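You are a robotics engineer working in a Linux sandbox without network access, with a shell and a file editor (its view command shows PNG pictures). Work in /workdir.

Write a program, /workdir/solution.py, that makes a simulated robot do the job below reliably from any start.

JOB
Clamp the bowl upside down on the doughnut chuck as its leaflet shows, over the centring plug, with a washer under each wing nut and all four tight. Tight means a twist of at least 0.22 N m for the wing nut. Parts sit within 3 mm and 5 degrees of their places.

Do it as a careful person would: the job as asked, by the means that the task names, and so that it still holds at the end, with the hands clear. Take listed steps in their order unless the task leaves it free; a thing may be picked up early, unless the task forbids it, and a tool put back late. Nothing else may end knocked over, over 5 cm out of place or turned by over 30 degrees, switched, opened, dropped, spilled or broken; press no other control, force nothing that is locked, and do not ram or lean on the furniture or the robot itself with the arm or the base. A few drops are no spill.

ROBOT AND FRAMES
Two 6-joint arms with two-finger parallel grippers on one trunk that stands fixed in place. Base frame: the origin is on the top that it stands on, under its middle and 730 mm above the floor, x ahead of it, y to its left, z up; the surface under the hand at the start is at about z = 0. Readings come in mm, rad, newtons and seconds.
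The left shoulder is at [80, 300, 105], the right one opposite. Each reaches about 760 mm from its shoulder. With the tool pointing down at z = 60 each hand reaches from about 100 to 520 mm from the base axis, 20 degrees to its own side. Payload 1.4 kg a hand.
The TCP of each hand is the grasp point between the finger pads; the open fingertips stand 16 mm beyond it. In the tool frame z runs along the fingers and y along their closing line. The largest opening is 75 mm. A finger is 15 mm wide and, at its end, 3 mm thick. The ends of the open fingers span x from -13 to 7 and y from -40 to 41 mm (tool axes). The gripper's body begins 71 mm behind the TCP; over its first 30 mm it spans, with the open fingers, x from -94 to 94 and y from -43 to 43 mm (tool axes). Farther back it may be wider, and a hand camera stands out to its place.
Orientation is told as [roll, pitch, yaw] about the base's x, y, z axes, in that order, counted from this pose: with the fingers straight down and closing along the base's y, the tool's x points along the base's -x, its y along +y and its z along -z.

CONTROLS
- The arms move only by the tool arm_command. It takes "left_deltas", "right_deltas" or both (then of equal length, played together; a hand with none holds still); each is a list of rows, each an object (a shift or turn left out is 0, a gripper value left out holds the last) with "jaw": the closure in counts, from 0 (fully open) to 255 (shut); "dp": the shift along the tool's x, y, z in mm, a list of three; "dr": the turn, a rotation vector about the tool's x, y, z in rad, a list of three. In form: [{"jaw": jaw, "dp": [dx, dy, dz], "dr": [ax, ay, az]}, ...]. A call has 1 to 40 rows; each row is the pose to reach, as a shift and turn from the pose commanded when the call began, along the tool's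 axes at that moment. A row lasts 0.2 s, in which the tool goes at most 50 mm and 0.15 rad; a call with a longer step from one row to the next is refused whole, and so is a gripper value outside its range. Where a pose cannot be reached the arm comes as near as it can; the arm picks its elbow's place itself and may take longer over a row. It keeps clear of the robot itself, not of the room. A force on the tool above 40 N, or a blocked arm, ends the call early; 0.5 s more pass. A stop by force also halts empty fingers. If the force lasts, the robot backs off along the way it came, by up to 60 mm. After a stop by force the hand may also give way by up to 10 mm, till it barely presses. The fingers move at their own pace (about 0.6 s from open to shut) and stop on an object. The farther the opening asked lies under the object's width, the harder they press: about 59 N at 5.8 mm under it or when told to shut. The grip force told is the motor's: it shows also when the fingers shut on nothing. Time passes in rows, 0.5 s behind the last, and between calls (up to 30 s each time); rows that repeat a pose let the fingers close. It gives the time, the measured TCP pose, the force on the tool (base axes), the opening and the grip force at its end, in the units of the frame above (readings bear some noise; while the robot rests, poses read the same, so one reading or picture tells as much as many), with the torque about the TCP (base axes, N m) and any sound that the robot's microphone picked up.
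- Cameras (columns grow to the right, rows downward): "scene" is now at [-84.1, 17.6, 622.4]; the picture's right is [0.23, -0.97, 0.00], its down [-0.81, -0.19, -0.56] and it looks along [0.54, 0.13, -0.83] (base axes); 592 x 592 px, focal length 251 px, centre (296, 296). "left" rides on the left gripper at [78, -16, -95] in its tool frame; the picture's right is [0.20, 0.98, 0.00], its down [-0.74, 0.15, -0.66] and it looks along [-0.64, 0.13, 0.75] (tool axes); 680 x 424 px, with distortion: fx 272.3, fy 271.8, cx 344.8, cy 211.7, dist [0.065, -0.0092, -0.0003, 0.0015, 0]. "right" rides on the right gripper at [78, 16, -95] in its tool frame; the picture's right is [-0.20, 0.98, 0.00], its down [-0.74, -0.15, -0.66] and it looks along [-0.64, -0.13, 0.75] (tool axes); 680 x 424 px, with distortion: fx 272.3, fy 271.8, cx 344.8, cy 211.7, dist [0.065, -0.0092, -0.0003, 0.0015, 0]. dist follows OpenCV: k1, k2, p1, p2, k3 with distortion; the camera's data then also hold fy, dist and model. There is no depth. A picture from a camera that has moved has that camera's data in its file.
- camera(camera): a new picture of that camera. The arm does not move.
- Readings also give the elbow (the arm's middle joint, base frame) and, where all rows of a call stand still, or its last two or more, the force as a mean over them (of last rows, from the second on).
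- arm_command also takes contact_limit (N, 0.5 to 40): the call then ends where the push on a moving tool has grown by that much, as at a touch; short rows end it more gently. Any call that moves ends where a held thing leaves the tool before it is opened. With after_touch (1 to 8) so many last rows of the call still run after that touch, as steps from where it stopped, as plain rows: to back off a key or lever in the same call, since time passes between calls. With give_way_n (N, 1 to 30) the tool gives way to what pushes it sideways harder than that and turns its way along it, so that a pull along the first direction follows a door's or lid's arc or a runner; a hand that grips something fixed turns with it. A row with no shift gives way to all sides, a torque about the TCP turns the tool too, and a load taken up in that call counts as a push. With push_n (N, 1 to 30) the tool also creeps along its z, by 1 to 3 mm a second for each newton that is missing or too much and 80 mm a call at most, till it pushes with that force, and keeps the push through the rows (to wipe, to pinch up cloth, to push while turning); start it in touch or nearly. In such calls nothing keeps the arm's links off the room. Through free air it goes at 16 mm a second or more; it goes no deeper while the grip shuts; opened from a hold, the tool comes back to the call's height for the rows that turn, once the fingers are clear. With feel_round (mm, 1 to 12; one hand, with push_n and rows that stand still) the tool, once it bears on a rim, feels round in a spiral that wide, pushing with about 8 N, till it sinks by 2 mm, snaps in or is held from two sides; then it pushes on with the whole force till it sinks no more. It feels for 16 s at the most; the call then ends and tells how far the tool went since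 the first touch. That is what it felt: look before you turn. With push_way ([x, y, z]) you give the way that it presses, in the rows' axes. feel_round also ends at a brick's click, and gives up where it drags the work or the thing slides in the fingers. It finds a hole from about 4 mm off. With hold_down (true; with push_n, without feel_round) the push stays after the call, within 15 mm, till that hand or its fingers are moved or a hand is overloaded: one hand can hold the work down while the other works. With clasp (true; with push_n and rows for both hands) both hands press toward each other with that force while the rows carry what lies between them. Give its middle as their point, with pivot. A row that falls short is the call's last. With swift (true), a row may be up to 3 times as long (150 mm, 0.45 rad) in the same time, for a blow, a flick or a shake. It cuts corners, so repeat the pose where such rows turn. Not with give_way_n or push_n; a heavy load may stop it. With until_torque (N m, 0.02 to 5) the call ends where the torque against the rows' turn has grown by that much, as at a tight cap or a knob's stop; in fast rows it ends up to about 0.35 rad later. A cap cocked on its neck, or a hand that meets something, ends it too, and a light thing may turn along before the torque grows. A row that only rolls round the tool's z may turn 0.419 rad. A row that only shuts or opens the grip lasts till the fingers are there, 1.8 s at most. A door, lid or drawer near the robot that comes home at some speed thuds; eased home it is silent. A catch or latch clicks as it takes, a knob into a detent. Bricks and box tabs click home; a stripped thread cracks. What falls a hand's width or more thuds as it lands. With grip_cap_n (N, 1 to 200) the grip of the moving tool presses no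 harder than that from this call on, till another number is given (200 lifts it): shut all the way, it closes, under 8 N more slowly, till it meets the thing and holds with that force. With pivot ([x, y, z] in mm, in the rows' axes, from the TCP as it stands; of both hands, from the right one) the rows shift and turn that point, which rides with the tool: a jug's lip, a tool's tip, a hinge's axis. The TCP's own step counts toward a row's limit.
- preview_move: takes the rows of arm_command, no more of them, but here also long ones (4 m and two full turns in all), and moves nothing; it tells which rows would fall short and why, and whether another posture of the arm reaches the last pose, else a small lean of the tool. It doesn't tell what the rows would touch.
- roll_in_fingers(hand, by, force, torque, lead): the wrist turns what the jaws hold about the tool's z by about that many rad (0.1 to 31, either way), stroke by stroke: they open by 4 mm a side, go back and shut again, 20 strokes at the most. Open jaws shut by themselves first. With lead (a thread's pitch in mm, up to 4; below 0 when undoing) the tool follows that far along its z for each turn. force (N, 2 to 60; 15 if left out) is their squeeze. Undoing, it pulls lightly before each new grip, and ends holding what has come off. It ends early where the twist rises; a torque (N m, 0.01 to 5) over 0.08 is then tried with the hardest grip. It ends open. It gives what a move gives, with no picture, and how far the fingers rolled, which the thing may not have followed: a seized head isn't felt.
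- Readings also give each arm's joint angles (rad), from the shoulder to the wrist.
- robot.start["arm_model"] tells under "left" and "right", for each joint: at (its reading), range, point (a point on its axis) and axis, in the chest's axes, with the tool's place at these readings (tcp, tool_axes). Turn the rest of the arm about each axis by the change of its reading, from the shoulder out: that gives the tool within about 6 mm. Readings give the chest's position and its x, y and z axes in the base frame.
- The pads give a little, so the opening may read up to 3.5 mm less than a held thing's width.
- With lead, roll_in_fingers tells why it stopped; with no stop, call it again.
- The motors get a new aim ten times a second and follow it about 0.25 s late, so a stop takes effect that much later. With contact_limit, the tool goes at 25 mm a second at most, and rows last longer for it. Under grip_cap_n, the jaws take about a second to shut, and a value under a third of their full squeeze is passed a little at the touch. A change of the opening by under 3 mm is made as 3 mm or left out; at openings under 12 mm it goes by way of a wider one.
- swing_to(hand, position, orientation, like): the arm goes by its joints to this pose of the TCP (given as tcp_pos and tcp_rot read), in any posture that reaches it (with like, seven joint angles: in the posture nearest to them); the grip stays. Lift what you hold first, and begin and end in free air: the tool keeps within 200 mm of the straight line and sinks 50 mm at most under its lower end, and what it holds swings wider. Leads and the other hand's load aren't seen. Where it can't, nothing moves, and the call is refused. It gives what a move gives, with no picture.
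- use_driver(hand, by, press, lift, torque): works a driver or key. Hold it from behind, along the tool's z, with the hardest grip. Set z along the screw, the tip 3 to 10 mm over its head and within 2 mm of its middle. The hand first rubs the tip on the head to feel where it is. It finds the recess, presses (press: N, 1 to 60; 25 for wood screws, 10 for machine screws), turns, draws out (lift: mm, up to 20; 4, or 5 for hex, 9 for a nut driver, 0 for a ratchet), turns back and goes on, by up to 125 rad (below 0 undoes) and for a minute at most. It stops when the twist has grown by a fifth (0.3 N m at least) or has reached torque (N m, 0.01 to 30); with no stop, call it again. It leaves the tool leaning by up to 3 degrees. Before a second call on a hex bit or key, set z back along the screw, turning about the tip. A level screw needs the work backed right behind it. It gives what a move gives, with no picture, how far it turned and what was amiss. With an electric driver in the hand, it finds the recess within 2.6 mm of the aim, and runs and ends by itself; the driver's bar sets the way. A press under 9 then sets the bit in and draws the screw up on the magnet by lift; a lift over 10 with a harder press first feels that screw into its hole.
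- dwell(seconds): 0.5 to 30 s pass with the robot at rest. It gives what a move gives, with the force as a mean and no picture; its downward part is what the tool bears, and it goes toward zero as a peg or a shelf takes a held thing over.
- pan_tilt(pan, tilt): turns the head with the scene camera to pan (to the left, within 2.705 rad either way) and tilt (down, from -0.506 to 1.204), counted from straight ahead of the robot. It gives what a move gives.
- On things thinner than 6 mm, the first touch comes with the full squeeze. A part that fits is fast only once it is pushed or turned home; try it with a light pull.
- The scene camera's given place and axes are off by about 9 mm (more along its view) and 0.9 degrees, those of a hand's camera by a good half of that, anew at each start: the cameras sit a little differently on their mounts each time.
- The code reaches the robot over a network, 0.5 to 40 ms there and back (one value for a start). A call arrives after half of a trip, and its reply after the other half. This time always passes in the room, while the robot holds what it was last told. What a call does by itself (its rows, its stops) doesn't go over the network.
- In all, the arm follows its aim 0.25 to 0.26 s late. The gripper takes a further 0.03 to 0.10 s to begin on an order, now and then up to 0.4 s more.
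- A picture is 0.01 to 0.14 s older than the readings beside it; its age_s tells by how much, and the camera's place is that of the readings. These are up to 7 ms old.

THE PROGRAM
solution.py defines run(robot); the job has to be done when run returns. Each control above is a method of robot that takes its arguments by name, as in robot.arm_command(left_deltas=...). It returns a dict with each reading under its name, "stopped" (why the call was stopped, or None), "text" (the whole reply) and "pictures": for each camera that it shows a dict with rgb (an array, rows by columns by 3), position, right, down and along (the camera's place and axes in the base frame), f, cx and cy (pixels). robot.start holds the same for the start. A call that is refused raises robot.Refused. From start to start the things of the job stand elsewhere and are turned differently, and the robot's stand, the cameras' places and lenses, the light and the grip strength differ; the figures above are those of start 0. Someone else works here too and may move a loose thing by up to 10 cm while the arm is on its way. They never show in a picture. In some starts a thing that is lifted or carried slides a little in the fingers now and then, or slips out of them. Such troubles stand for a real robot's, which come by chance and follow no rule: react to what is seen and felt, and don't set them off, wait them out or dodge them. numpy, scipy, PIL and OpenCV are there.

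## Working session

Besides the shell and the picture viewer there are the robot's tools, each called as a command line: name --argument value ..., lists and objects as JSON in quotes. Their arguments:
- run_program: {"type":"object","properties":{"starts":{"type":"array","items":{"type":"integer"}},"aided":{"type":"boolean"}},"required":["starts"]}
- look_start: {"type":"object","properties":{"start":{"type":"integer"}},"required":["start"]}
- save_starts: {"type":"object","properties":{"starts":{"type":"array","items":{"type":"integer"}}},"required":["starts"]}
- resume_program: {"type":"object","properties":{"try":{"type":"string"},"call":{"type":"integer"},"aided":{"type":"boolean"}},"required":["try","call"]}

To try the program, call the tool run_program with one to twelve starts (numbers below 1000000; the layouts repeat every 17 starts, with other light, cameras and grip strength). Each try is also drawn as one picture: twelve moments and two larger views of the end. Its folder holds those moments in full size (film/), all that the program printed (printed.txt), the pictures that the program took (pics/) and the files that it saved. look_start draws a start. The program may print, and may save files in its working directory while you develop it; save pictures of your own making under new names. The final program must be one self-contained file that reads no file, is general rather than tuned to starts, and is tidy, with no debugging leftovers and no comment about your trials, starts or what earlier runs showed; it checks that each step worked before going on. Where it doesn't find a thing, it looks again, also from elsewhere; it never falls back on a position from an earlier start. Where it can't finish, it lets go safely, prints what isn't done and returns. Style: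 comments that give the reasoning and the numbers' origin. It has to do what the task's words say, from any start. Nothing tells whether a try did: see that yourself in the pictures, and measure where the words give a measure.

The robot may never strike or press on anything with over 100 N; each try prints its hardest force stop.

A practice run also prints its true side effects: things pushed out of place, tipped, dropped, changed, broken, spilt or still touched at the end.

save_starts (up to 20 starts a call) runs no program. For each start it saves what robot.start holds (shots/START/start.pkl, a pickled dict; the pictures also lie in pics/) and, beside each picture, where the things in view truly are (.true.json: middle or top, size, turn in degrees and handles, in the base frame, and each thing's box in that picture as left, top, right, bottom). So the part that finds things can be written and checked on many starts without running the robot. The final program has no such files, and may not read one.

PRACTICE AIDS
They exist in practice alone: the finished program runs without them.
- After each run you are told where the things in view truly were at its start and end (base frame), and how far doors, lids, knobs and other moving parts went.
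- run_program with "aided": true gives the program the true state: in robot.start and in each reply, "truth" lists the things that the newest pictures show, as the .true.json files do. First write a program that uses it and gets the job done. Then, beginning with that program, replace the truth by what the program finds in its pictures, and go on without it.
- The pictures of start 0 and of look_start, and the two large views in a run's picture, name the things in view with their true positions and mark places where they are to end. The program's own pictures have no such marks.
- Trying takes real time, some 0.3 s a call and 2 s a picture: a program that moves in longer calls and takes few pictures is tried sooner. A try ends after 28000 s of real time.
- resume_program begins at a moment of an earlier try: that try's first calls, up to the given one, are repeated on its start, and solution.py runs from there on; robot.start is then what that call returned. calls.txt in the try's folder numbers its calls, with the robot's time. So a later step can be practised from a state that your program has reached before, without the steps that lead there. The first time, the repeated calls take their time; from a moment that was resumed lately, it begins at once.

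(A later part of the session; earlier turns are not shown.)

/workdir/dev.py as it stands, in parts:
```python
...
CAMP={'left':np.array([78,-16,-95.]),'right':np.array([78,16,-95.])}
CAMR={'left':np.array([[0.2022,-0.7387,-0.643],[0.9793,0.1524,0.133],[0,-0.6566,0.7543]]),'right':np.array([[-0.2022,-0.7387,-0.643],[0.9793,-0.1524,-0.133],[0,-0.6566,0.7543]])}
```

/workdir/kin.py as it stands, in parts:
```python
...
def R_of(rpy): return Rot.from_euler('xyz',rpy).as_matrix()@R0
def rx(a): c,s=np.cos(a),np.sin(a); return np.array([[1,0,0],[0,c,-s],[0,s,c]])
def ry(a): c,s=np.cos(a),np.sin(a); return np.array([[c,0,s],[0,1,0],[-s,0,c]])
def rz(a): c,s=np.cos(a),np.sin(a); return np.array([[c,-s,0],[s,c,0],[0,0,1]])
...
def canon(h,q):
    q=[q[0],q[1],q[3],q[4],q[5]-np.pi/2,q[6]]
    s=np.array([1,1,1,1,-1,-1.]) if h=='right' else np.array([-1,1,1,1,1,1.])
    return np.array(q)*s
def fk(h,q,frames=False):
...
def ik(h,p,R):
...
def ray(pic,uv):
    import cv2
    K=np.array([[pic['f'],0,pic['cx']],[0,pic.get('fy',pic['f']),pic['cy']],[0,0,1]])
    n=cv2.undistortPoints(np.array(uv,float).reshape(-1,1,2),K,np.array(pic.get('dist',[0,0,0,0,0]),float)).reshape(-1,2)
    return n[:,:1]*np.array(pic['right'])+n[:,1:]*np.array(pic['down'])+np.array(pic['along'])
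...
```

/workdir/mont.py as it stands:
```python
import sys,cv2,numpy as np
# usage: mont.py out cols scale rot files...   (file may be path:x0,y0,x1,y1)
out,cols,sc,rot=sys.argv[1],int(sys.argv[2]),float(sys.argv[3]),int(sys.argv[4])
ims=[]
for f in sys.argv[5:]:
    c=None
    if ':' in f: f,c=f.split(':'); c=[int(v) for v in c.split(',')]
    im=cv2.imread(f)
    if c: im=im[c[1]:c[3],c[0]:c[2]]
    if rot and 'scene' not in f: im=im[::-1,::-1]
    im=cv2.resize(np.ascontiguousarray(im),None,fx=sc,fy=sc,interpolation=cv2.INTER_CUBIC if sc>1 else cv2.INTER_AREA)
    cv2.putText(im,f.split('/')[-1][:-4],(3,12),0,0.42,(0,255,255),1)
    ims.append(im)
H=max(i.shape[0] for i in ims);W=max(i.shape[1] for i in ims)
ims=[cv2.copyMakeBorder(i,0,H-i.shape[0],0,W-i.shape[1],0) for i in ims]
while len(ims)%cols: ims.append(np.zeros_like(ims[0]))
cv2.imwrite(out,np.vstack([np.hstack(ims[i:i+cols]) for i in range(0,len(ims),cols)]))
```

View /workdir/view/a.png

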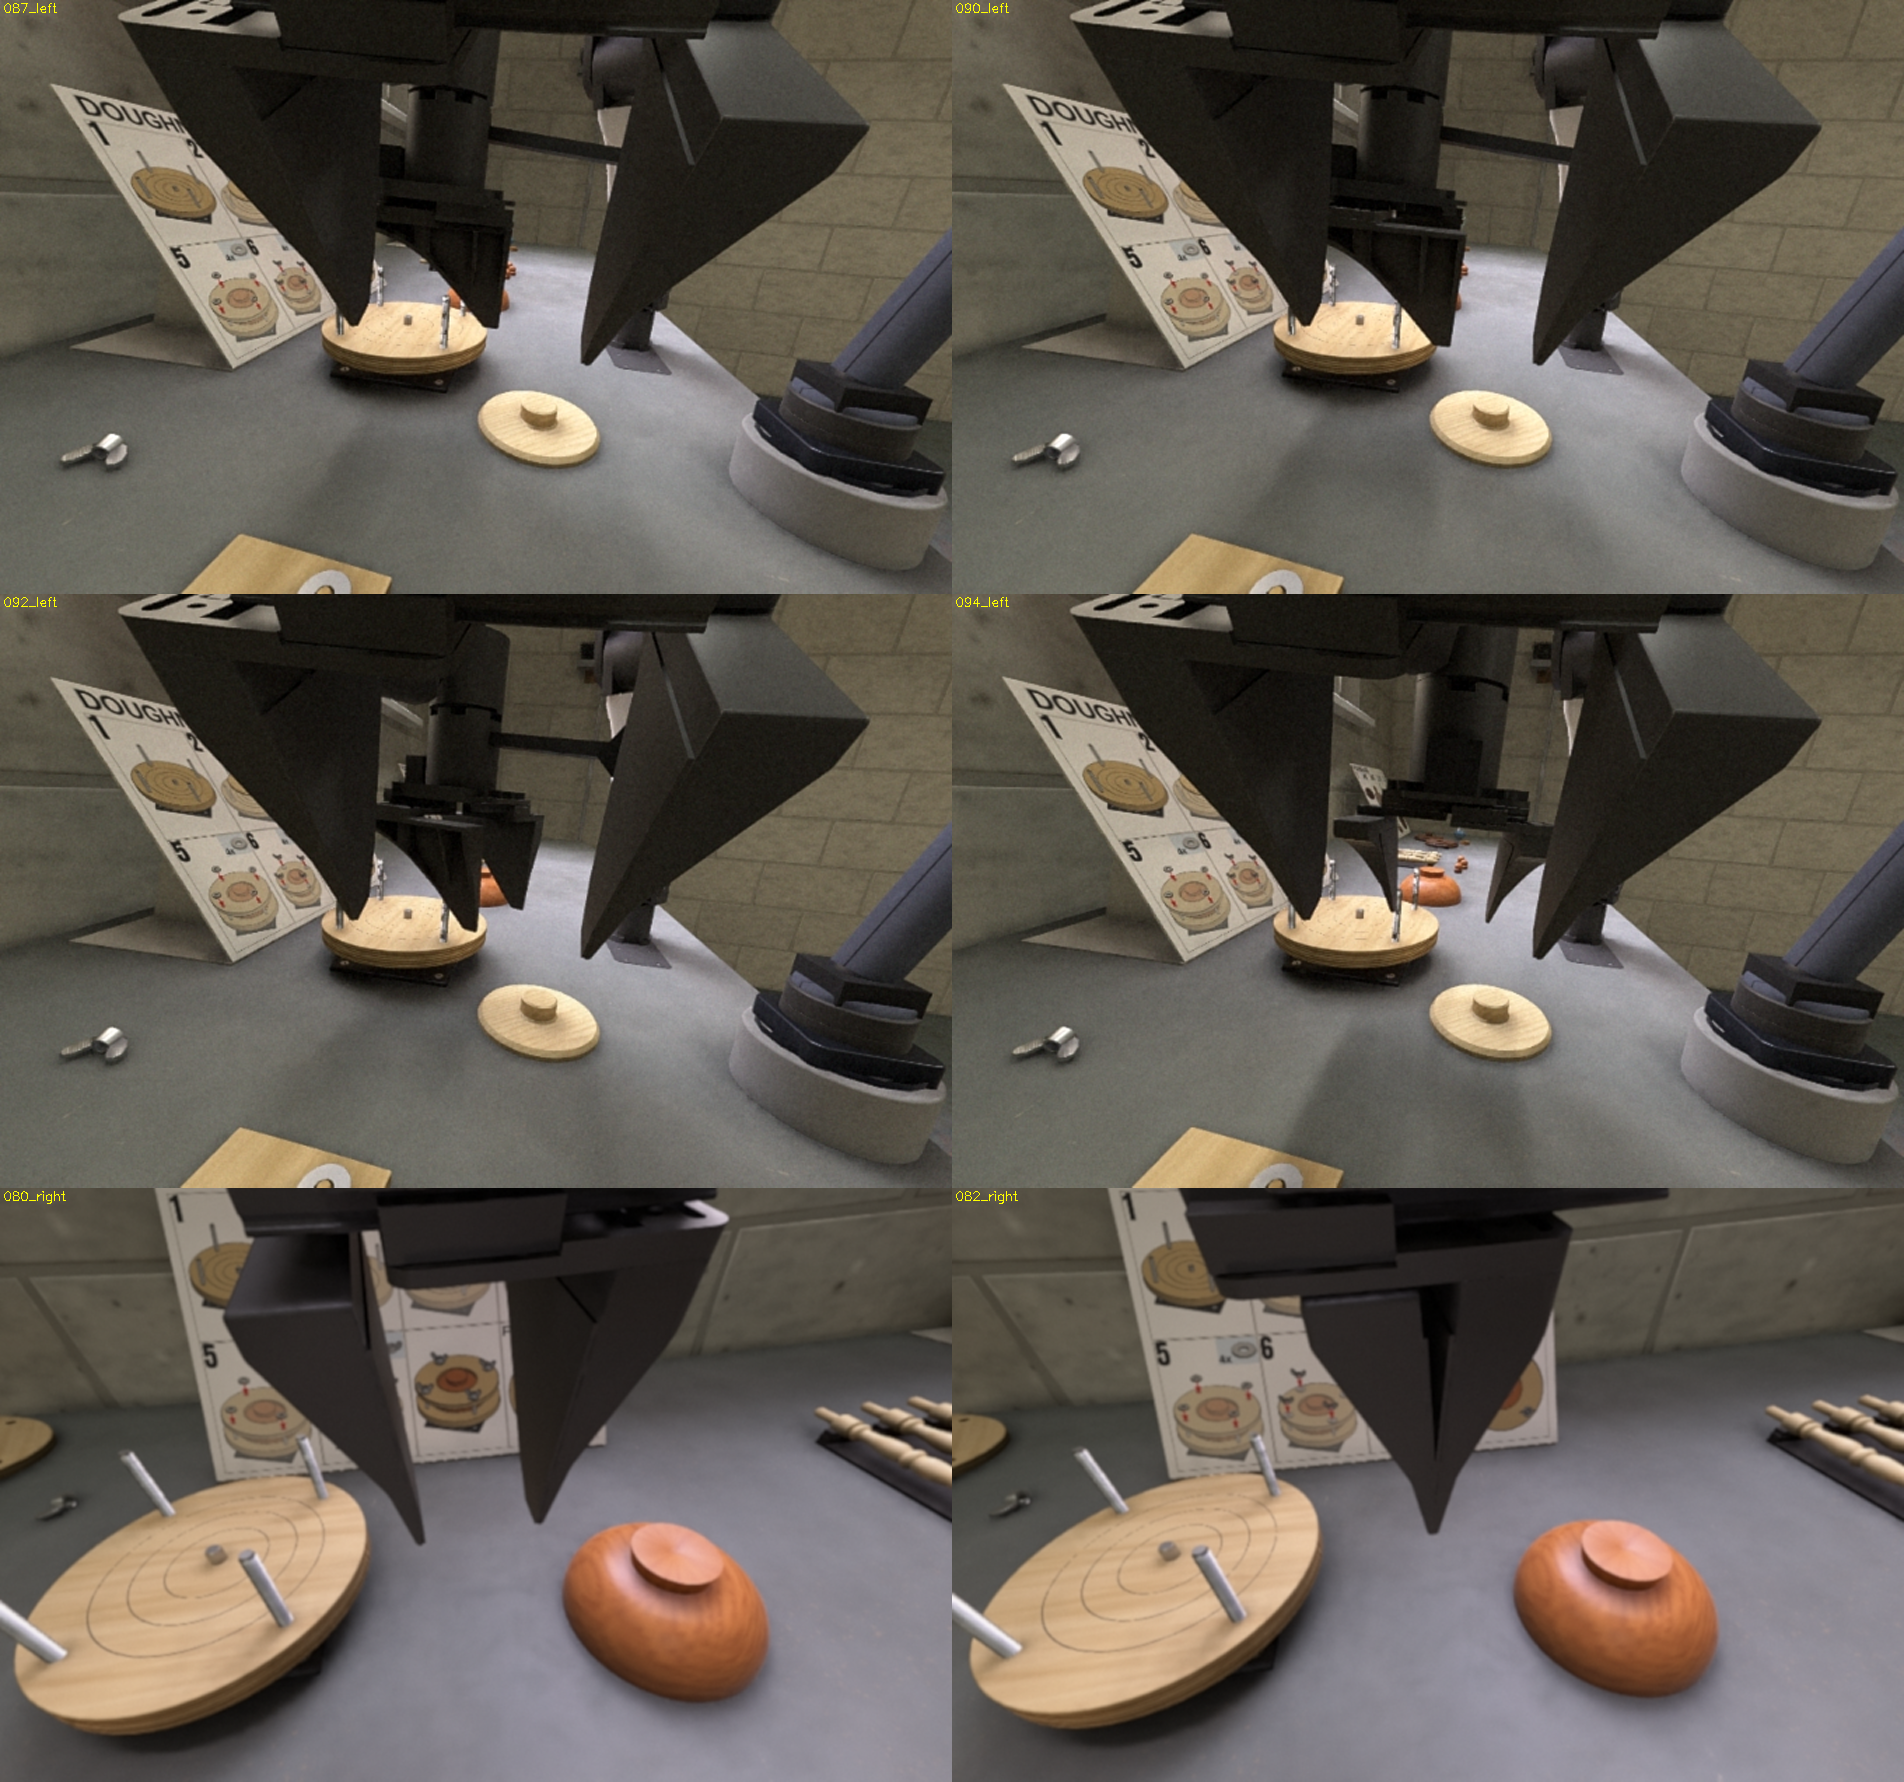

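```bash
cd /workdir; python3 sfm.py runs/005_start3 left | tail -34 | cut -c1-70 | awk 'NR<6 || NR%3==0'; P=runs/005_start3/pics; python3 mont.py view/a.png 7 1.6 1 $(ls $P/*_left.png | tail -n +10 | head -21 | sed 's/$/:260,25,430,185/')
```

```text
204 0.11753432563860874
0 1 [ 0.04 -0.08 -0.01] [0.28 0.08 0.37] [-0.11  0.04  1.78  1.33  0.0
1 23 [-0.52  0.02  0.19] [-3.99  2.55 -4.13] [-0.39  0.14  1.58  1.24 
2 0 [-0.  0. -0.] [0. 0. 0.] [-0.5   0.69  1.04  1.32  0.58 -1.34]
3 16 [ 0.41  0.45 -0.26] [3.67 7.26 5.57] [-0.29 -0.3   1.9   1.24  0.
4 24 [-0.55 -0.11 -0.07] [-5.33 -0.14 -5.35] [-0.16  0.15  1.44  1.41 
7 28 [-0.96 -0.16  0.05] [-3.83  4.13 -4.81] [-0.32  0.54  1.13  1.48 
10 0 [-0.  0. -0.] [0. 0. 0.] [-0.45  0.6   1.32  0.98  0.34  1.53]
13 4 [ 1.45  0.68 -0.92] [-3.2  -0.57  6.88] [-0.53 -0.36  2.38  0.89 
16 11 [-0.1  -0.54  0.43] [0.84 1.4  1.25] [-0.39 -0.3   2.38  0.79 -0
19 0 [-0. -0. -0.] [0. 0. 0.] [ 0.42  0.39  1.72  1.27 -0.06  1.37]
22 16 [-0.74 -0.23  0.16] [-2.69  4.93 -3.82] [-0.22  0.29  1.75  0.85
25 29 [-0.29 -0.02 -0.39] [3.86 1.37 4.28] [-0.44 -0.09  2.18  0.77 -0
28 1 [-0.02  0.03 -0.01] [-0.08 -0.15 -0.21] [ 0.08  0.18  1.93  0.92 
31 139 [-0.59 -0.47  0.38] [ 0.59 -1.47  2.89] [-0.38 -0.36  1.96  1.2/workdir/sfm.py:36: RuntimeWarning: invalid value encountered in divide
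  t=Cs[i]-Cs[j];t/=np.linalg.norm(t)
```

View /workdir/view/a.png

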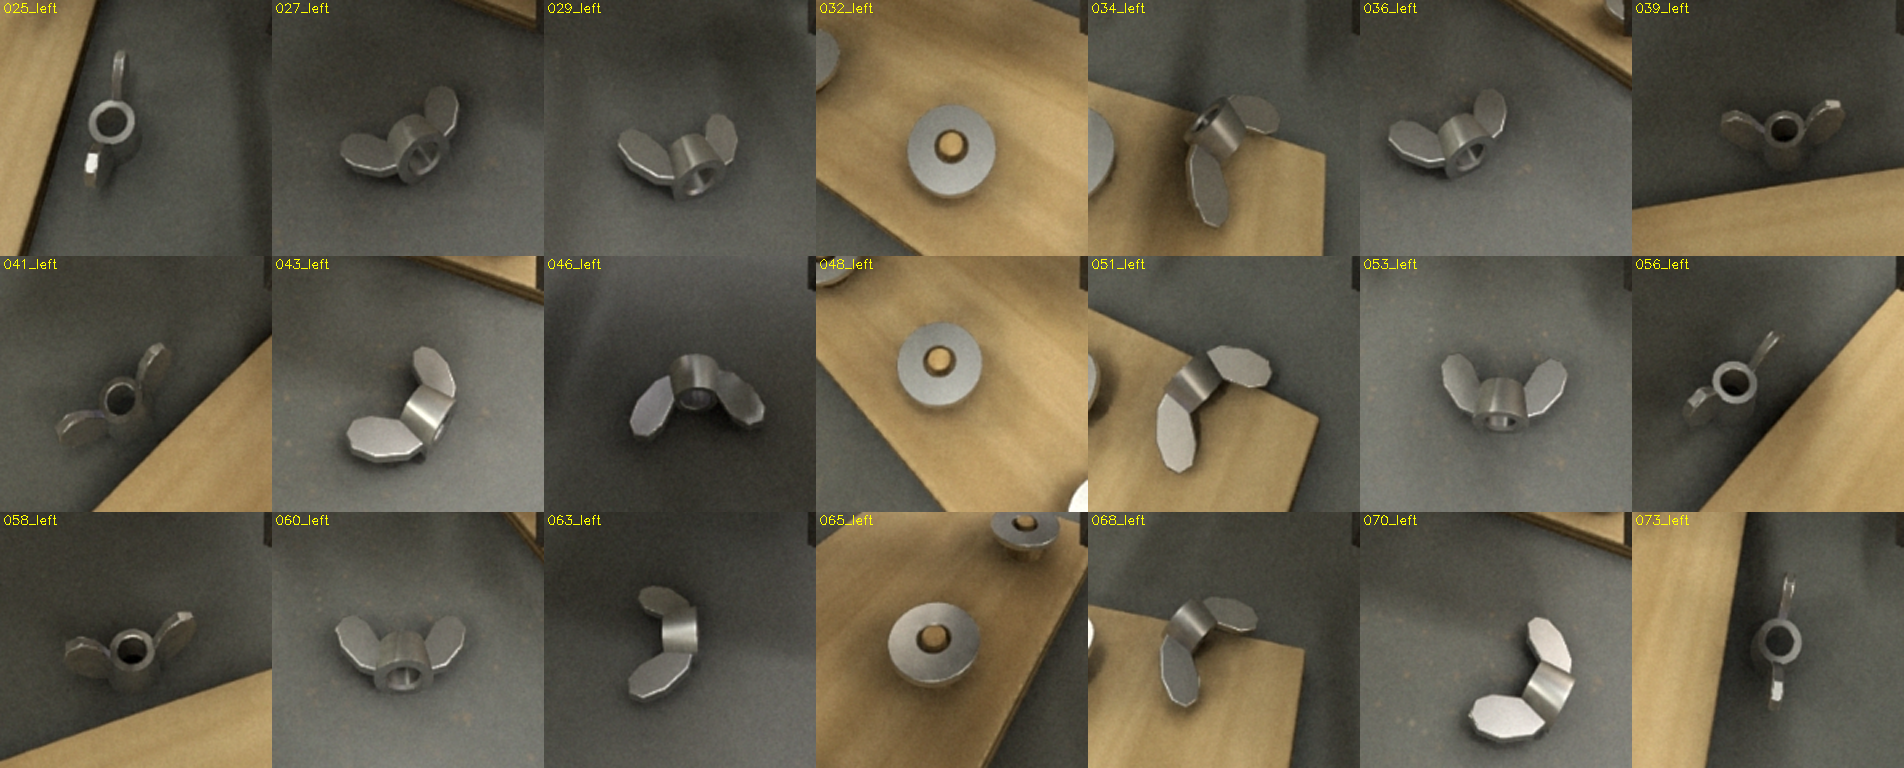

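```bash
cd /workdir; cat > geo.py <<'EOF'
import numpy as np, cv2
from kin import *
def unit(v): v=np.asarray(v,float); return v/np.maximum(np.linalg.norm(v,axis=-1,keepdims=True),1e-12)
def lathe(profile,n,at=(0,0,0)):
    a=np.arange(n)*2*np.pi/n
    V=np.array([[r*np.cos(t),r*np.sin(t),z] for r,z in profile for t in a])+at
    i=np.arange(n);j=(i+1)%n;m=len(profile);F=[]
    for k in range(m):
        l=(k+1)%m
        F+=[np.c_[k*n+i,k*n+j,l*n+j],np.c_[k*n+i,l*n+j,l*n+i]]
    return V,np.vstack(F)
def hull(P):
    from scipy.spatial import ConvexHull
    P=np.array(P,float);H=ConvexHull(P);F=H.simplices.copy()
    flip=np.einsum('ij,ij->i',np.cross(P[F[:,1]]-P[F[:,0]],P[F[:,2]]-P[F[:,0]]),H.equations[:,:3])<0
    F[flip]=F[flip][:,::-1];return P,F
class Shape:
    def __init__(s,*parts):
        off=np.cumsum([0]+[len(p[0]) for p in parts])
        s.V=np.vstack([p[0] for p in parts]);s.F=np.vstack([p[1]+o for p,o in zip(parts,off)])
        T=s.V[s.F];s.N=unit(np.cross(T[:,1]-T[:,0],T[:,2]-T[:,0]))
        e=np.sort(s.F[:,[0,1,1,2,2,0]].reshape(-1,2),1);o=np.lexsort(e.T)
        s.E=e[o[::2]];s.EF=(o//3).reshape(-1,2)
        s.crease=(s.N[s.EF[:,0]]*s.N[s.EF[:,1]]).sum(1)<0.8
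    def contour(s,eye,spacing):
        front=((eye-s.V[s.F[:,0]])*s.N).sum(1)>0
        f=front[s.EF];sil=f[:,0]!=f[:,1];keep=sil|(s.crease&f[:,0])
        E=s.E[keep];a,b=s.V[E[:,0]],s.V[E[:,1]]
        ln=np.linalg.norm(unit(a-eye)-unit(b-eye),axis=1);c=np.cumsum(ln)
        u=np.arange(spacing/2,c[-1],spacing);k=np.searchsorted(c,u);t=1-(c[k]-u)/ln[k]
        return E[k],t,sil[keep][k]
    def occ(s,eye,P,slack=1.0):
        T=s.V[s.F[((eye-s.V[s.F[:,0]])*s.N).sum(1)>0]]-eye
        d=P-eye
        ins=np.ones((len(P),len(T)),bool)
        for k in range(3): ins&=d@np.cross(T[:,k],T[:,(k+1)%3]).T<0
        i,j=np.nonzero(ins);n=np.cross(T[j,1]-T[j,0],T[j,2]-T[j,0])
        t=(n*T[j,0]).sum(1)/(n*d[i]).sum(1)
        out=np.zeros(len(P),bool);out[i[(1-t)*np.linalg.norm(d[i],axis=1)>slack]]=True
        return out
def project(pic,C,R,P):
    c=(P-C)@R;z=np.maximum(c[:,2],1);x,y=c[:,0]/z,c[:,1]/z
    k1,k2,p1,p2,k3=pic.get('dist',[0]*5);r2=np.minimum(x*x+y*y,3.5);g=1+r2*(k1+r2*(k2+r2*k3))
    return np.c_[pic['f']*(x*g+2*p1*x*y+p2*(r2+2*x*x))+pic['cx'],pic.get('fy',pic['f'])*(y*g+p1*(r2+2*y*y)+2*p2*x*y)+pic['cy']]
def lab(bgr): return cv2.GaussianBlur(cv2.cvtColor(bgr.astype(np.float32)/255,cv2.COLOR_BGR2Lab),(0,0),0.6)*np.float32([1,1.5,1.5])
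def edges(img,uv,nrm,R):
    s=np.arange(-R-1,R+1.01,0.5);tg=nrm[:,::-1]*[1,-1];prof=0
    for t in (-1.2,0,1.2):
        q=(uv[:,None]+s[None,:,None]*nrm[:,None]+t*tg[:,None]).astype(np.float32)
        prof=prof+cv2.remap(img,q[...,0],q[...,1],cv2.INTER_CUBIC,borderMode=cv2.BORDER_REPLICATE)/3
    g=np.linalg.norm(prof[:,2:]-prof[:,:-2],axis=2);s=s[1:-1]
    pk=(g[:,1:-1]>g[:,:-2])&(g[:,1:-1]>=g[:,2:])
    sc=np.where(pk,np.sqrt(g[:,1:-1])*np.exp(-0.5*(s[1:-1]/(0.7*R))**2),0);k=sc.argmax(1)+1;i=np.arange(len(uv))
    a,b,c=g[i,k-1],g[i,k],g[i,k+1]
    return s[k]+0.25*(a-c)/np.minimum(a-2*b+c,-1e-6),np.where(sc.max(1)>0,b,0)
EOF
cat > t1.py <<'EOF'
from geo import *
import pickle
np.set_printoptions(precision=1,suppress=True,linewidth=170)
S=pickle.load(open('runs/004_start3/sfm_right.pkl','rb'));PO=pickle.load(open('runs/004_start3/poses_right.pkl','rb'))
def tri(obs):
    A=np.zeros((3,3));b=np.zeros(3)
    for k,(u,v) in obs:
        u=679-(u-476*(k%4))/0.7; v=423-(v-297*(k//4))/0.7
        p=dict(S['P'][k]);p['position']=PO[k][0];p['right'],p['down'],p['along']=PO[k][1].T
        r=unit(ray(p,[u,v])[0]);M=np.eye(3)-np.outer(r,r);A+=M;b+=M@PO[k][0]
    return np.linalg.solve(A,b)
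print('pin top',tri([(0,(236,182)),(1,(726,188)),(4,(231,481)),(5,(708,501)),(9,(716,774)),(14,(1210,1031))]))
print('stud top',tri([(4,(288,477)),(1,(774,201)),(14,(1271,1028))]),'foot',tri([(4,(287,520)),(1,(763,239)),(14,(1264,1059))]))
print('stud top',tri([(4,(164,486)),(1,(673,168)),(14,(1166,1044))]),'foot',tri([(4,(176,527)),(1,(671,202)),(14,(1171,1071))]))
print('plug knob',tri([(2,(1106,211)),(8,(128,805)),(11,(1499,801)),(13,(580,1137))]))
print('bowl foot',tri([(3,(1761,165)),(15,(1764,1070))]))
EOF
python3 t1.py; P=runs/004_start3/pics; python3 mont.py view/a.png 3 2.6 1 $P/053_right.png:430,0,670,150 $P/060_right.png:130,60,370,210 $P/017_right.png:380,70,620,250 $P/046_right.png:440,30,680,210 runs/005_start3/pics/090_left.png:290,100,530,230 runs/005_start3/pics/094_left.png:270,130,510,260
```

```text
pin top [ 361.6 -137.3   56.2]
stud top [ 308.1 -195.6  101.3] foot [ 303.3 -195.8   51.7]
stud top [306.8 -80.7 101.5] foot [309.8 -77.5  44.4]
plug knob [204.8 -31.   19.4]
bowl foot [ 313.3 -437.4   49.9]
```

View /workdir/view/a.png

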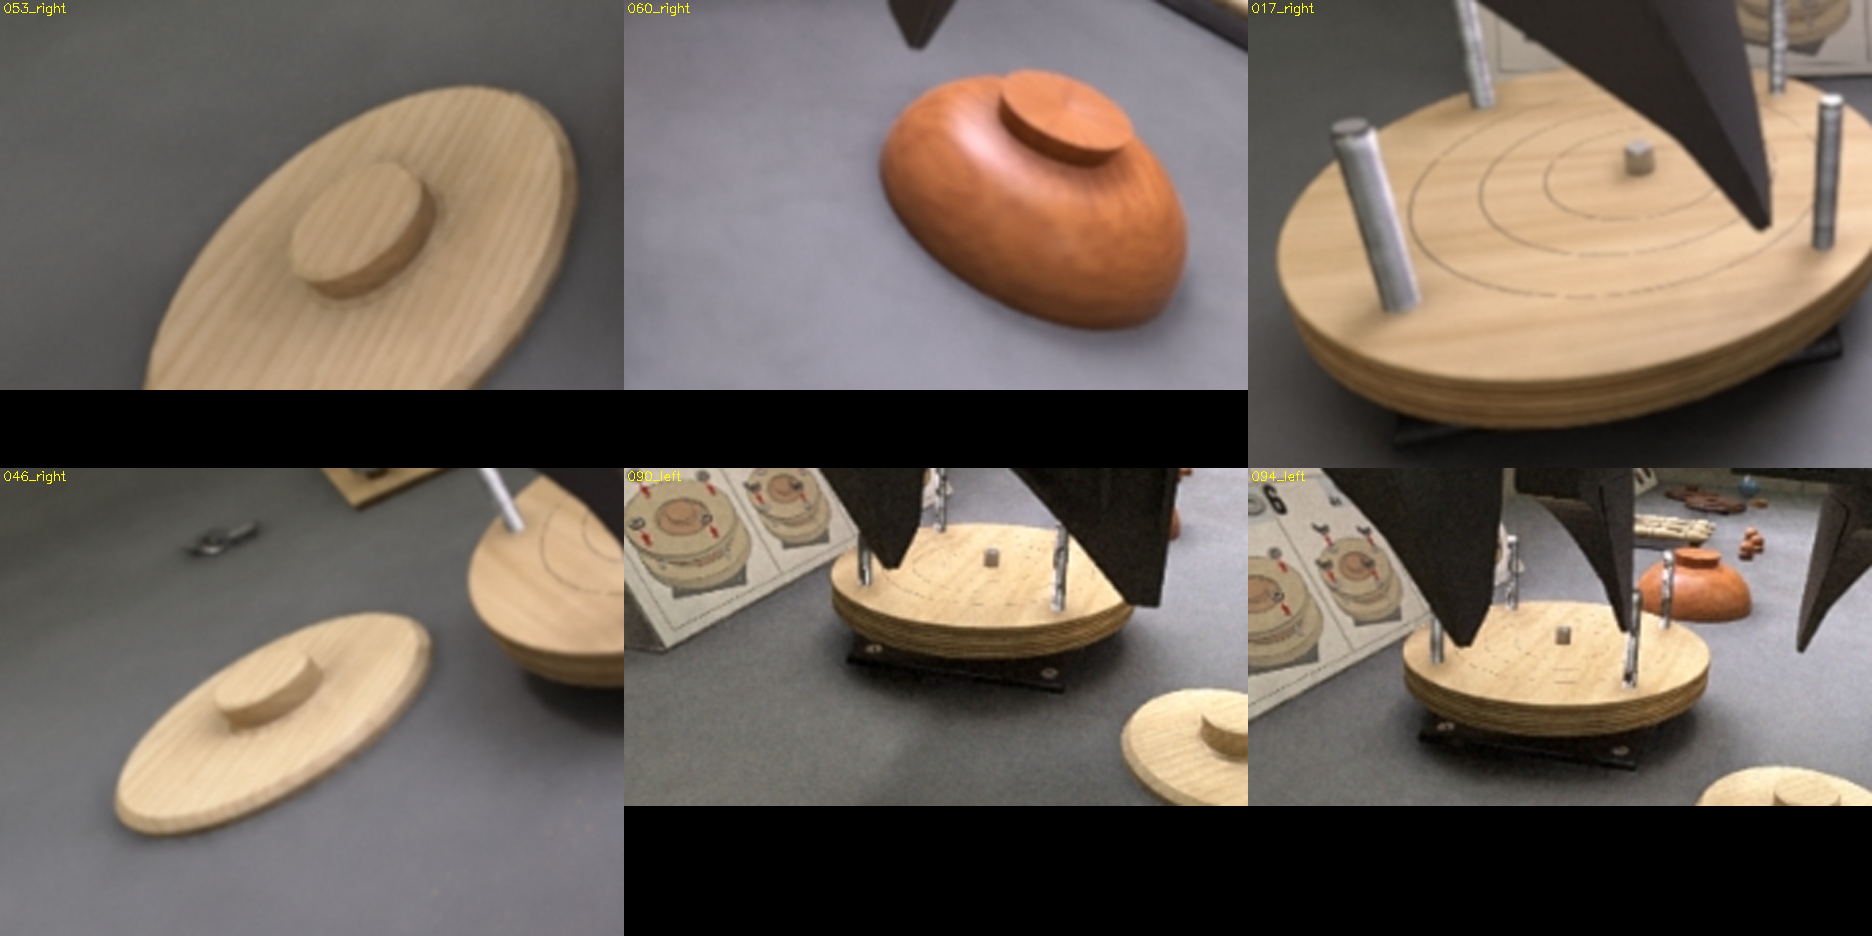

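```bash
cd /workdir; cat > shapefit.py <<'EOF'
from geo import *
import pickle
np.set_printoptions(precision=2,suppress=True,linewidth=170)
def shapefit(build,par,sig,pics,ims,poses,mask,sched,camsig=(0.002,0.5),out=None,cams=True,minpx=3):
    """build(par)->list of (Shape in world); cameras get individual corrections"""
    names=[k for k in par if sig.get(k,0)>0];p0=dict(par);n=len(pics);m=len(names)
    base=poses if callable(poses) else (lambda p:poses)
    dc=np.zeros((n,6));L=[lab(i) for i in ims]
    def cam(p,i,d,B=None):
        C,R=(B or base(p))[i];return C+d[3:],Rot.from_rotvec(d[:3]).as_matrix()@R
    for R_ in sched:
        S=build(par);B=base(par);Sd=[];Bd=[]
        for k in names:
            q=dict(par);q[k]+=sig[k]*1e-3;Sd.append(build(q));Bd.append(base(q))
        H=np.zeros((m+6*n,m+6*n));g=np.zeros(m+6*n);vis=[];allr=[]
        for i in range(n):
            C,R=cam(par,i,dc[i],B);v=ims[i].copy();v=cv2.resize(v,None,fx=3,fy=3,interpolation=cv2.INTER_CUBIC)
            for o,s in enumerate(S):
                E,t,sil=s.contour(C,minpx/272);pt=lambda s:s.V[E[:,0]]*(1-t[:,None])+s.V[E[:,1]]*t[:,None]
                P=pt(s);uv=project(pics[i],C,R,P);c=(P-C)@R
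                ok=(c[:,2]>20)&(uv[:,0]>3)&(uv[:,0]<676)&(uv[:,1]>3)&(uv[:,1]<420)
                ok[ok]&=mask(i)[uv[ok,1].astype(int),uv[ok,0].astype(int)]==0
                if ok.sum()<5: continue
                for s2 in S: ok[ok]&=~s2.occ(C,P[ok]+unit(C-P[ok])*0.5)
                if ok.sum()<5: continue
                E,t,P,uv,sil=E[ok],t[ok],P[ok],uv[ok],sil[ok]
                tg=unit(project(pics[i],C,R,P+unit(s.V[E[:,1]]-s.V[E[:,0]])*0.1)-uv);nr=tg[:,::-1]*[1,-1]
                r,st=edges(L[i],uv,nr,R_)
                w=np.clip((st-0.8)/3,0,1)/(1+(r/(0.2*R_))**2)/0.5**2*np.where(sil,1,0.3);allr.append(r[st>2])
                J=np.zeros((len(r),m+6*n))
                for k in range(m): J[:,k]=((project(pics[i],*cam(par,i,dc[i],Bd[k]),pt(Sd[k][o]))-uv)*nr).sum(1)/1e-3
                for k in range(6):
                    d=dc[i].copy();d[k]+=camsig[k//3]*1e-3;J[:,m+6*i+k]=((project(pics[i],*cam(par,i,d,B),P)-uv)*nr).sum(1)/1e-3
                H+=J.T@(J*w[:,None]);g+=J.T@(w*r)
                for a in uv: cv2.circle(v,tuple(((a+0.5)*3-0.5).round().astype(int).tolist()),1,(0,255,0),-1)
            vis.append(v)
        cs=np.repeat(camsig,3);e=np.r_[[(par[k]-p0[k])/sig[k] for k in names],(dc/cs).ravel()]
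        Hi=np.linalg.inv(H+np.eye(len(g)));x=Hi@(g-e)
        for k,nm in enumerate(names): par[nm]+=x[k]*sig[nm]
        dc+=x[m:].reshape(n,6)*cs
        print(R_,'med',np.median(np.abs(np.concatenate(allr))).round(3),end='; ')
    print('\n',' '.join('%s=%.3f(%.2f)'%(k,par[k],sig[k]*Hi[j,j]**.5) for j,k in enumerate(names)))
    if out:
        for i,v in enumerate(vis): cv2.imwrite(f'view/{out}{i:02d}.png',v)
    return par,[cam(par,i,dc[i]) for i in range(n)]
def moved(part,R,p): return part[0]@R.T+p,part[1]
EOF
cat > t2.py <<'EOF'
from shapefit import *
S=pickle.load(open('runs/004_start3/sfm_right.pkl','rb'));PO=pickle.load(open('runs/004_start3/poses_right.pkl','rb'))
ims=[cv2.imread(f) for f in S['F']]
G=np.array([cv2.cvtColor(i,cv2.COLOR_BGR2GRAY) for i in ims])
m=np.zeros((424,680),np.uint8)
cv2.fillPoly(m,[np.array([(420,158),(430,160),(445,185),(500,240),(590,285),(625,320),(570,424),(462,424),(440,300),(415,190)]),np.array([(257,186),(272,195),(282,355),(340,358),(345,392),(480,395),(480,424),(80,424),(130,330),(185,280),(245,195)])],1)
m=cv2.dilate(m,np.ones((5,5)))
par=dict(gx=0.,gy=0.,gz=0.,grx=0.,gry=0.,grz=0.,gs=0.,cx=361.6,cy=-137.3,cyaw=np.radians(45.5),ctop=47.,cth=18.,cR=95.,sR=79.,sr=4.,stop=101.,pr=4.,ptop=56.,
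 px=204.8,py=-31.,pz=-5.,pR=53.5,ph0=5.,pR1=50.5,ph1=12.,kr=17.,kh=25.,bx=313.3,by=-437.4,bz=-5.,fr=24.,fr0=22.,fz=47.,bh=56.,b0=61.5,b1=60.,b2=56.,b3=50.,b4=42.,b5=32.)
sig={k:3. for k in par};sig.update(gx=0,gy=0,gz=0,grx=.02,gry=.02,grz=0,gs=.02,cyaw=.05,cR=3,pR=0.2,b0=.2,bh=.2,kh=.2,pz=5,bz=5)
def poses(p):
    G=Rot.from_rotvec([p['grx'],p['gry'],p['grz']]).as_matrix();c0=np.array([350,-150,0])
    return [(c0+(1+p['gs'])*G@(C-c0)+[p['gx'],p['gy'],p['gz']],G@R) for C,R in PO]
def build(p):
    c=np.array([p['cx'],p['cy'],0])
    parts=[lathe([(0.01,p['ctop']-p['cth']),(p['cR'],p['ctop']-p['cth']),(p['cR'],p['ctop']),(0.01,p['ctop'])],96,c),lathe([(.01,p['ctop']),(p['pr'],p['ctop']),(p['pr'],p['ptop']),(.01,p['ptop'])],20,c)]
    for k in range(4):
        a=p['cyaw']+k*np.pi/2;parts.append(lathe([(.01,p['ctop']),(p['sr'],p['ctop']),(p['sr'],p['stop']-.7),(p['sr']-.7,p['stop']),(.01,p['stop'])],20,c+p['sR']*np.array([np.cos(a),np.sin(a),0])))
    plug=lathe([(.01,0),(p['pR'],0),(p['pR'],p['ph0']),(p['pR1'],p['ph1']),(p['kr'],p['ph1']),(p['kr'],p['kh']),(.01,p['kh'])],72,[p['px'],p['py'],p['pz']])
    bowl=lathe([(.01,0),(p['b0'],0),(p['b1'],10),(p['b2'],20),(p['b3'],29),(p['b4'],37),(p['b5'],43),(p['fr0'],p['fz']),(p['fr'],p['bh']),(.01,p['bh'])],72,[p['bx'],p['by'],p['pz']])
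    return [Shape(*parts),Shape(plug),Shape(bowl)]
par,cams=shapefit(build,par,sig,S['P'],ims,poses,lambda i:m,[8,6,5,4,3,2,2,2],camsig=(0.001,0.3),out='f')
pickle.dump((par,cams),open('runs/004_start3/shape.pkl','wb'))
EOF
time python3 t2.py; python3 mont.py view/a.png 3 0.62 1 view/f03.png:200,100,1200,800 view/f03.png:1050,200,2040,900 view/f13.png:1000,0,2040,700 view/f13.png:200,0,1200,750 view/f15.png:200,100,1200,800 view/f11.png:1000,200,2040,900
```

```text
8 med 0.965; 6 med 0.405; 5 med 0.306; 4 med 0.283; 3 med 0.25; 2 med 0.228; 2 med 0.208; 2 med 0.213; 
 grx=-0.003(0.00) gry=-0.006(0.00) gs=0.000(0.00) cx=361.040(0.10) cy=-137.433(0.09) cyaw=0.778(0.00) ctop=47.789(0.17) cth=17.747(0.06) cR=95.384(0.19) sR=80.403(0.16) sr=3.854(0.01) stop=101.925(0.25) pr=4.674(0.04) ptop=57.548(0.21) px=204.179(0.31) py=-36.474(0.24) pz=0.931(0.17) pR=54.030(0.11) ph0=4.796(0.18) pR1=51.566(0.11) ph1=8.088(0.11) kr=15.365(0.08) kh=24.226(0.16) bx=309.361(0.15) by=-427.463(0.55) bz=-5.000(5.00) fr=24.571(0.09) fr0=20.277(0.92) fz=42.524(0.69) bh=55.908(0.13) b0=61.600(0.14) b1=60.496(0.15) b2=57.622(0.15) b3=52.415(0.17) b4=44.764(0.24) b5=32.000(3.00)
real	0m9.952s
user	0m14.732s
sys	0m0.743s
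```

View /workdir/view/a.png

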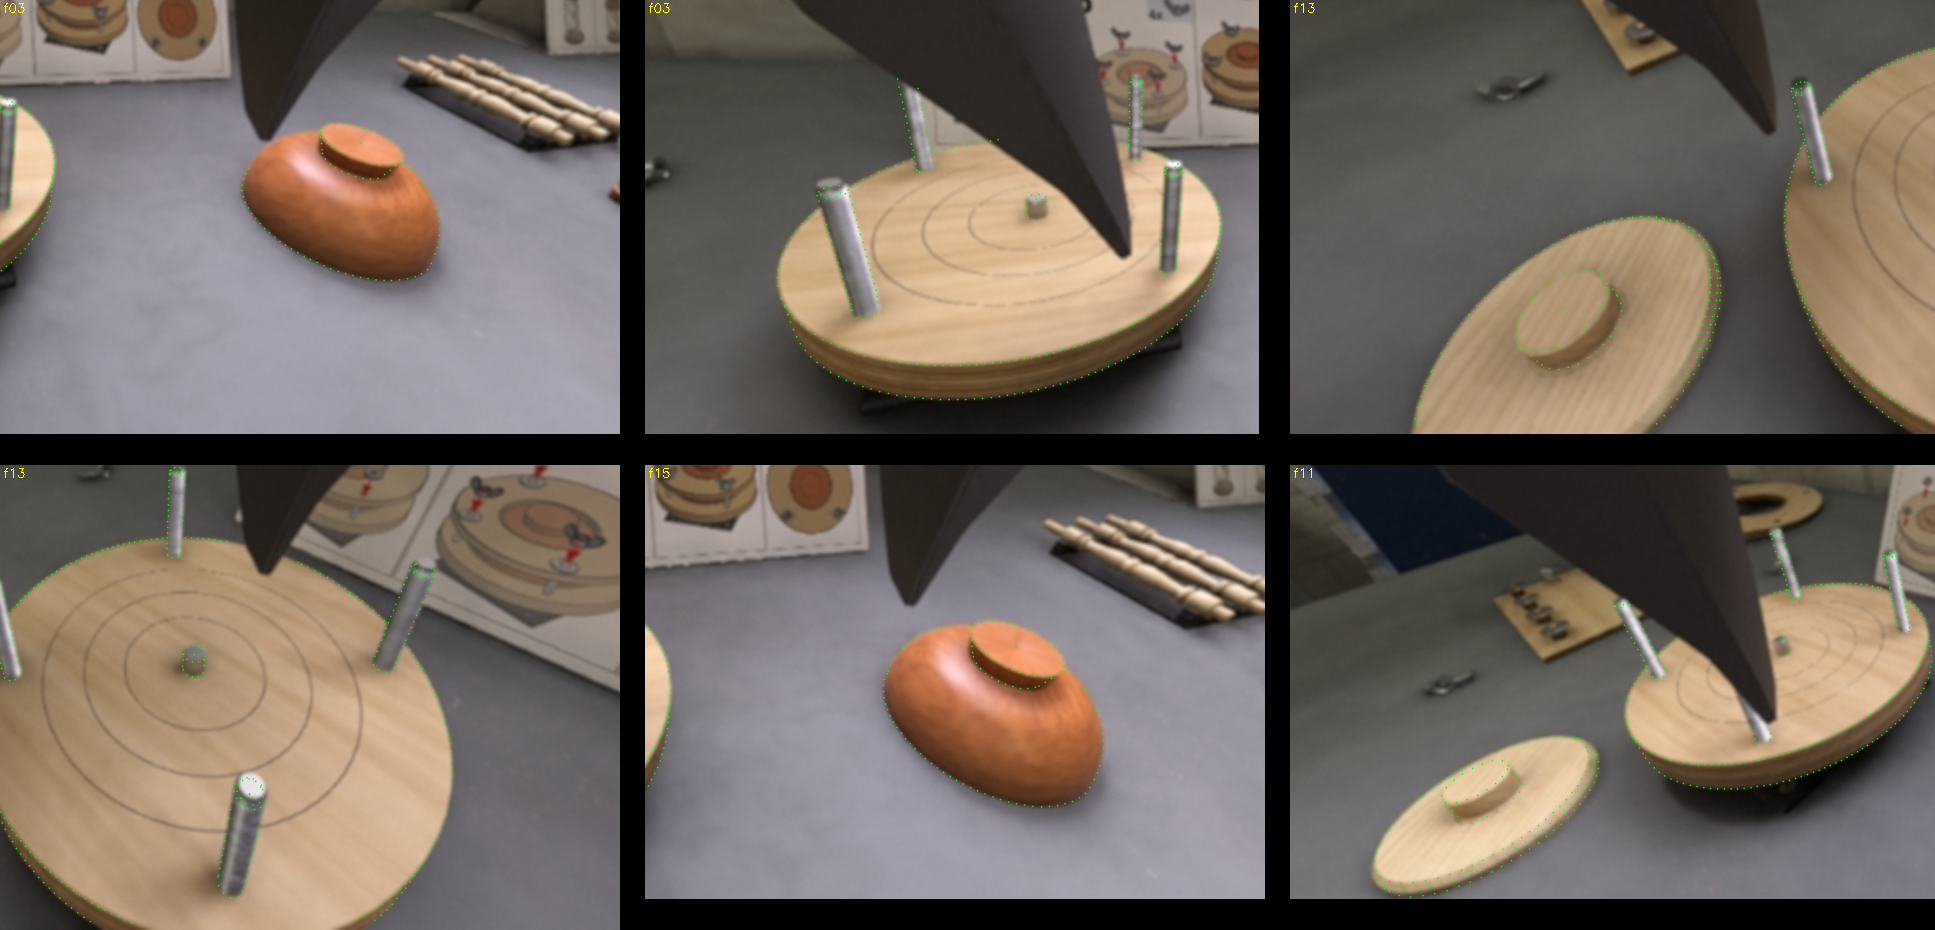

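```bash
cd /workdir; cat > t3.py <<'EOF'
from shapefit import *
from dev import CAMP,CAMR
import glob
from scipy.optimize import least_squares
h='left';run='runs/005_start3'
F=sorted(glob.glob(f'{run}/pics/*_{h}.png'))[1:]
L=[e for e in pickle.load(open(f'{run}/log.pkl','rb')) if e['name']=='camera' and e['args']['camera']==h]
ims=[cv2.imread(f) for f in F];P=[e['r']['pics'][h] for e in L]
Q=np.array([canon(h,e['last'][h+'_joint angles']) for e in L]);Qc=np.array([ik(h,*e['cmd'][h]) for e in L])
Q=np.array([ik(h,np.array(e['last'][h+'_tcp_pos']),R_of(e['last'][h+'_tcp_rot'])) for e in L])
def tau(q):
    p,R,P,A=fk(h,q,True)
    ms=[(1.2,(P[1]+P[2])/2,1),(1.0,(P[2]+P[3])/2,2),(0.4,(P[3]+P[4])/2,3),(0.35,P[4]+R[:,2]*15,4),(0.7,p+R@[-40,0,-90],5)]
    return np.array([sum(A[j]@np.cross(c-P[j],[0,0,-9.81e-3*m]) for m,c,l in ms if l>=j) for j in range(6)])
T=np.array([tau(q) for q in Q])
par={};sig={}
def add(s,**k): par.update({a:float(b) for a,b in k.items()});sig.update({a:s for a in k})
add(.04,**{f'o{j}':0 for j in range(6)});add(4,mx=0,my=0,mz=0);add(.007,mrx=0,mry=0,mrz=0);add(.001,f1=0,f2=0);add(.01,f3=0.007,f4=0.007);add(.003,l0=0)
def poses(p):
    o=[]
    for q,t,qc in zip(Q,T,Qc):
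        a,R=fk(h,q+[p[f'o{j}'] for j in range(6)]+t*[0,p['f1'],p['f2'],p['f3'],p['f4'],0]+np.sign(qc-q)*[p['l0'],0,0,0,0,0])
        o.append((a+R@(CAMP[h]+[p['mx'],p['my'],p['mz']]),R@Rot.from_rotvec([p['mrx'],p['mry'],p['mrz']]).as_matrix()@Rot.from_matrix(CAMR[h]).as_matrix()))
    return o
A=[394,245,10];W=[305,210,22]
obs=[(0,111,121,A),(6,152,129,A),(7,121,143,A),(13,103,125,A),(14,132,138,A),(20,147,128,A),(3,136,144,W),(10,122,103,W),(17,118,125,W),(2,146,160,[503,76,7]),(9,151,122,[503,76,7]),(16,136,120,[503,76,7]),(1,143,148,[215,172,7]),(12,140,145,[215,172,7])]
names=list(par);s=np.array([sig[k] for k in names]);x0=np.array([par[k] for k in names])
def res(x):
    B=poses(dict(zip(names,x0+x*s)))
    return np.r_[np.concatenate([(project(P[k+8],*B[k+8],np.array([X]))[0]-[429-u/1.6,184-v/1.6])/(1 if X[2]!=7 else 5) for k,u,v,X in obs]),x]
r=least_squares(res,np.zeros(len(s)));print(r.fun[:28]);par.update(zip(names,x0+r.x*s))
m=np.zeros((424,680),np.uint8)
cv2.fillPoly(m,[np.array([(260,160),(266,165),(240,300),(222,395),(340,398),(345,362),(407,368),(410,215),(425,188),(440,200),(500,275),(552,328),(598,412),(598,424),(100,424),(55,335),(90,295),(170,245),(238,190)])],1)
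m=cv2.dilate(m,np.ones((7,7)))
add(.3,bx=331,by=235);add(.005,byaw=np.radians(-95));add(2,bth=6,woff=24,wz=18,wt=2,wR=11.5,wr=4.5,pegr=3,pegz=22,shr=7,wsp=56,rin=45,rhole=5,rR=80,rth=12);add(.3,bL=110,bW=46)
add(2,rx=603,ry=261,rz=17,rout=95);add(.1,ryaw=np.radians(-151+45),rtx=.12,rty=-0.02)
add(1,nb=7.5,nt=6.3,nh=10,ni=4,ww=1.3)
wing=[(6.5,1),(11,2.5),(16,7),(19,12),(19.5,16),(17.5,19.3),(14,19.8),(10,17),(6.5,11)]
for i,(a,b) in enumerate(wing): add(1,**{f'wx{i}':a,f'wz{i}':b})
nuts=[([394,245,10],-97,0),([217,177,6],155,96),([503,81,6],-175,96)]
for i,(c,y,t) in enumerate(nuts):
    add(1,**{f'n{i}x':c[0],f'n{i}y':c[1]});add(.5,**{f'n{i}z':c[2]});add(.03,**{f'n{i}yaw':np.radians(y)});add(.02 if i else 0,**{f'n{i}t':np.radians(t)});add(.1 if i else 0,**{f'n{i}r':0})
sign=-1
def nut(p):
    parts=[lathe([(p['ni'],0),(p['nb'],0),(p['nt'],p['nh']),(p['ni'],p['nh'])],20)]
    n=len(wing)
    for s in (1,-1):
        V=np.array([[s*p[f'wx{i}'],y*s*p['ww'],p[f'wz{i}']] for y in (-1,1) for i in range(n)])
        Fc=[[0,i,i+1] for i in range(1,n-1)]+[[n,n+i+1,n+i] for i in range(1,n-1)]+sum([[[i,n+i,n+(i+1)%n],[i,n+(i+1)%n,(i+1)%n]] for i in range(n)],[])
        parts.append((V,np.array(Fc)))
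    return [(V-[0,0,10],F) for V,F in parts]
BOX=hull([[a,b,c] for a in(-1,1) for b in(-1,1) for c in (0,1)])
def build(p):
    Rb=rz(p['byaw']);c=np.array([p['bx'],p['by'],0])
    parts=[(BOX[0]*[p['bL'],p['bW'],p['bth']],BOX[1])];w=[]
    for k in range(4):
        at=np.array([(k-1.5)*p['wsp'],-p['woff'],0])
        parts.append(lathe([(.01,p['bth']),(p['shr'],p['bth']),(p['shr'],p['wz']),(p['pegr'],p['wz']),(p['pegr'],p['pegz']),(.01,p['pegz'])],16,at))
        w.append(lathe([(p['wr'],p['wz']),(p['wR'],p['wz']),(p['wR'],p['wz']+p['wt']),(p['wr'],p['wz']+p['wt'])],32,at))
    S=[Shape(*[moved(a,Rb,c) for a in parts]),Shape(*[moved(a,Rb,c) for a in w])]
    for i in range(3): S.append(Shape(*[moved(a,rz(p[f'n{i}yaw'])@rx(p[f'n{i}t'])@ry(p[f'n{i}r']),[p[f'n{i}{k}'] for k in 'xyz']) for a in nut(p)]))
    t=p['rth']/2
    parts=[lathe([(p['rin'],-t),(p['rout'],-t),(p['rout'],t),(p['rin'],t)],72)]+[lathe([(p['rhole'],t),(p['rhole']+.01,t),(p['rhole']+.01,t+.01),(p['rhole'],t+.01)],16,rz(k*np.pi/2)@[p['rR'],0,0]) for k in range(4)]
    S.append(Shape(*[moved(a,Rot.from_rotvec([p['rtx'],p['rty'],0]).as_matrix()@rz(p['ryaw']),[p['rx'],p['ry'],p['rz']]) for a in parts]))
    return S
if __name__=='__main__':
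    N=29;Q=Q[:N]
    par,cams=shapefit(build,par,{k:(v if k[0] in 'omflb' else 0) for k,v in sig.items()},P[:N],ims[:N],poses,lambda i:m,[10,6],camsig=(0.002,0.5),out='f',minpx=2.5)
    pickle.dump(par,open('/tmp/par.pkl','wb'))
EOF
time python3 t3.py; python3 mont.py view/a.png 4 0.45 1 view/f02.png:500,50,1500,800 view/f05.png:500,50,1500,800 view/f00.png:500,50,1500,800 view/f09.png:500,50,1500,800 view/f08.png:500,50,1500,800 view/f11.png:500,50,1500,800 view/f10.png:500,50,1500,800 view/f16.png:500,50,1500,800
```

```text
[-0.61  0.07 -0.09  0.3   0.59 -0.45 -0.26 -0.28 -0.44  0.41  1.45  0.36  0.09 -0.72 -0.76  0.08  0.26  0.45 -0.09  0.1   0.4  -0.94 -0.38  0.17 -0.43  0.34 -0.35 -0.48]
10 med 2.313; 6 med 1.149; 
 o0=-0.006(0.00) o1=-0.012(0.00) o2=0.013(0.00) o3=-0.020(0.00) o4=0.010(0.00) o5=-0.013(0.01) mx=-2.161(0.17) my=-0.006(0.82) mz=1.318(0.41) mrx=-0.003(0.00) mry=0.002(0.00) mrz=0.000(0.01) f1=0.001(0.00) f2=0.001(0.00) f3=0.008(0.00) f4=-0.002(0.00) l0=-0.002(0.00) bx=331.203(0.02) by=235.503(0.02) byaw=-1.655(0.00) bth=7.148(0.02) bL=109.882(0.02) bW=45.827(0.01)
real	0m7.377s
user	0m9.028s
sys	0m0.558s
```

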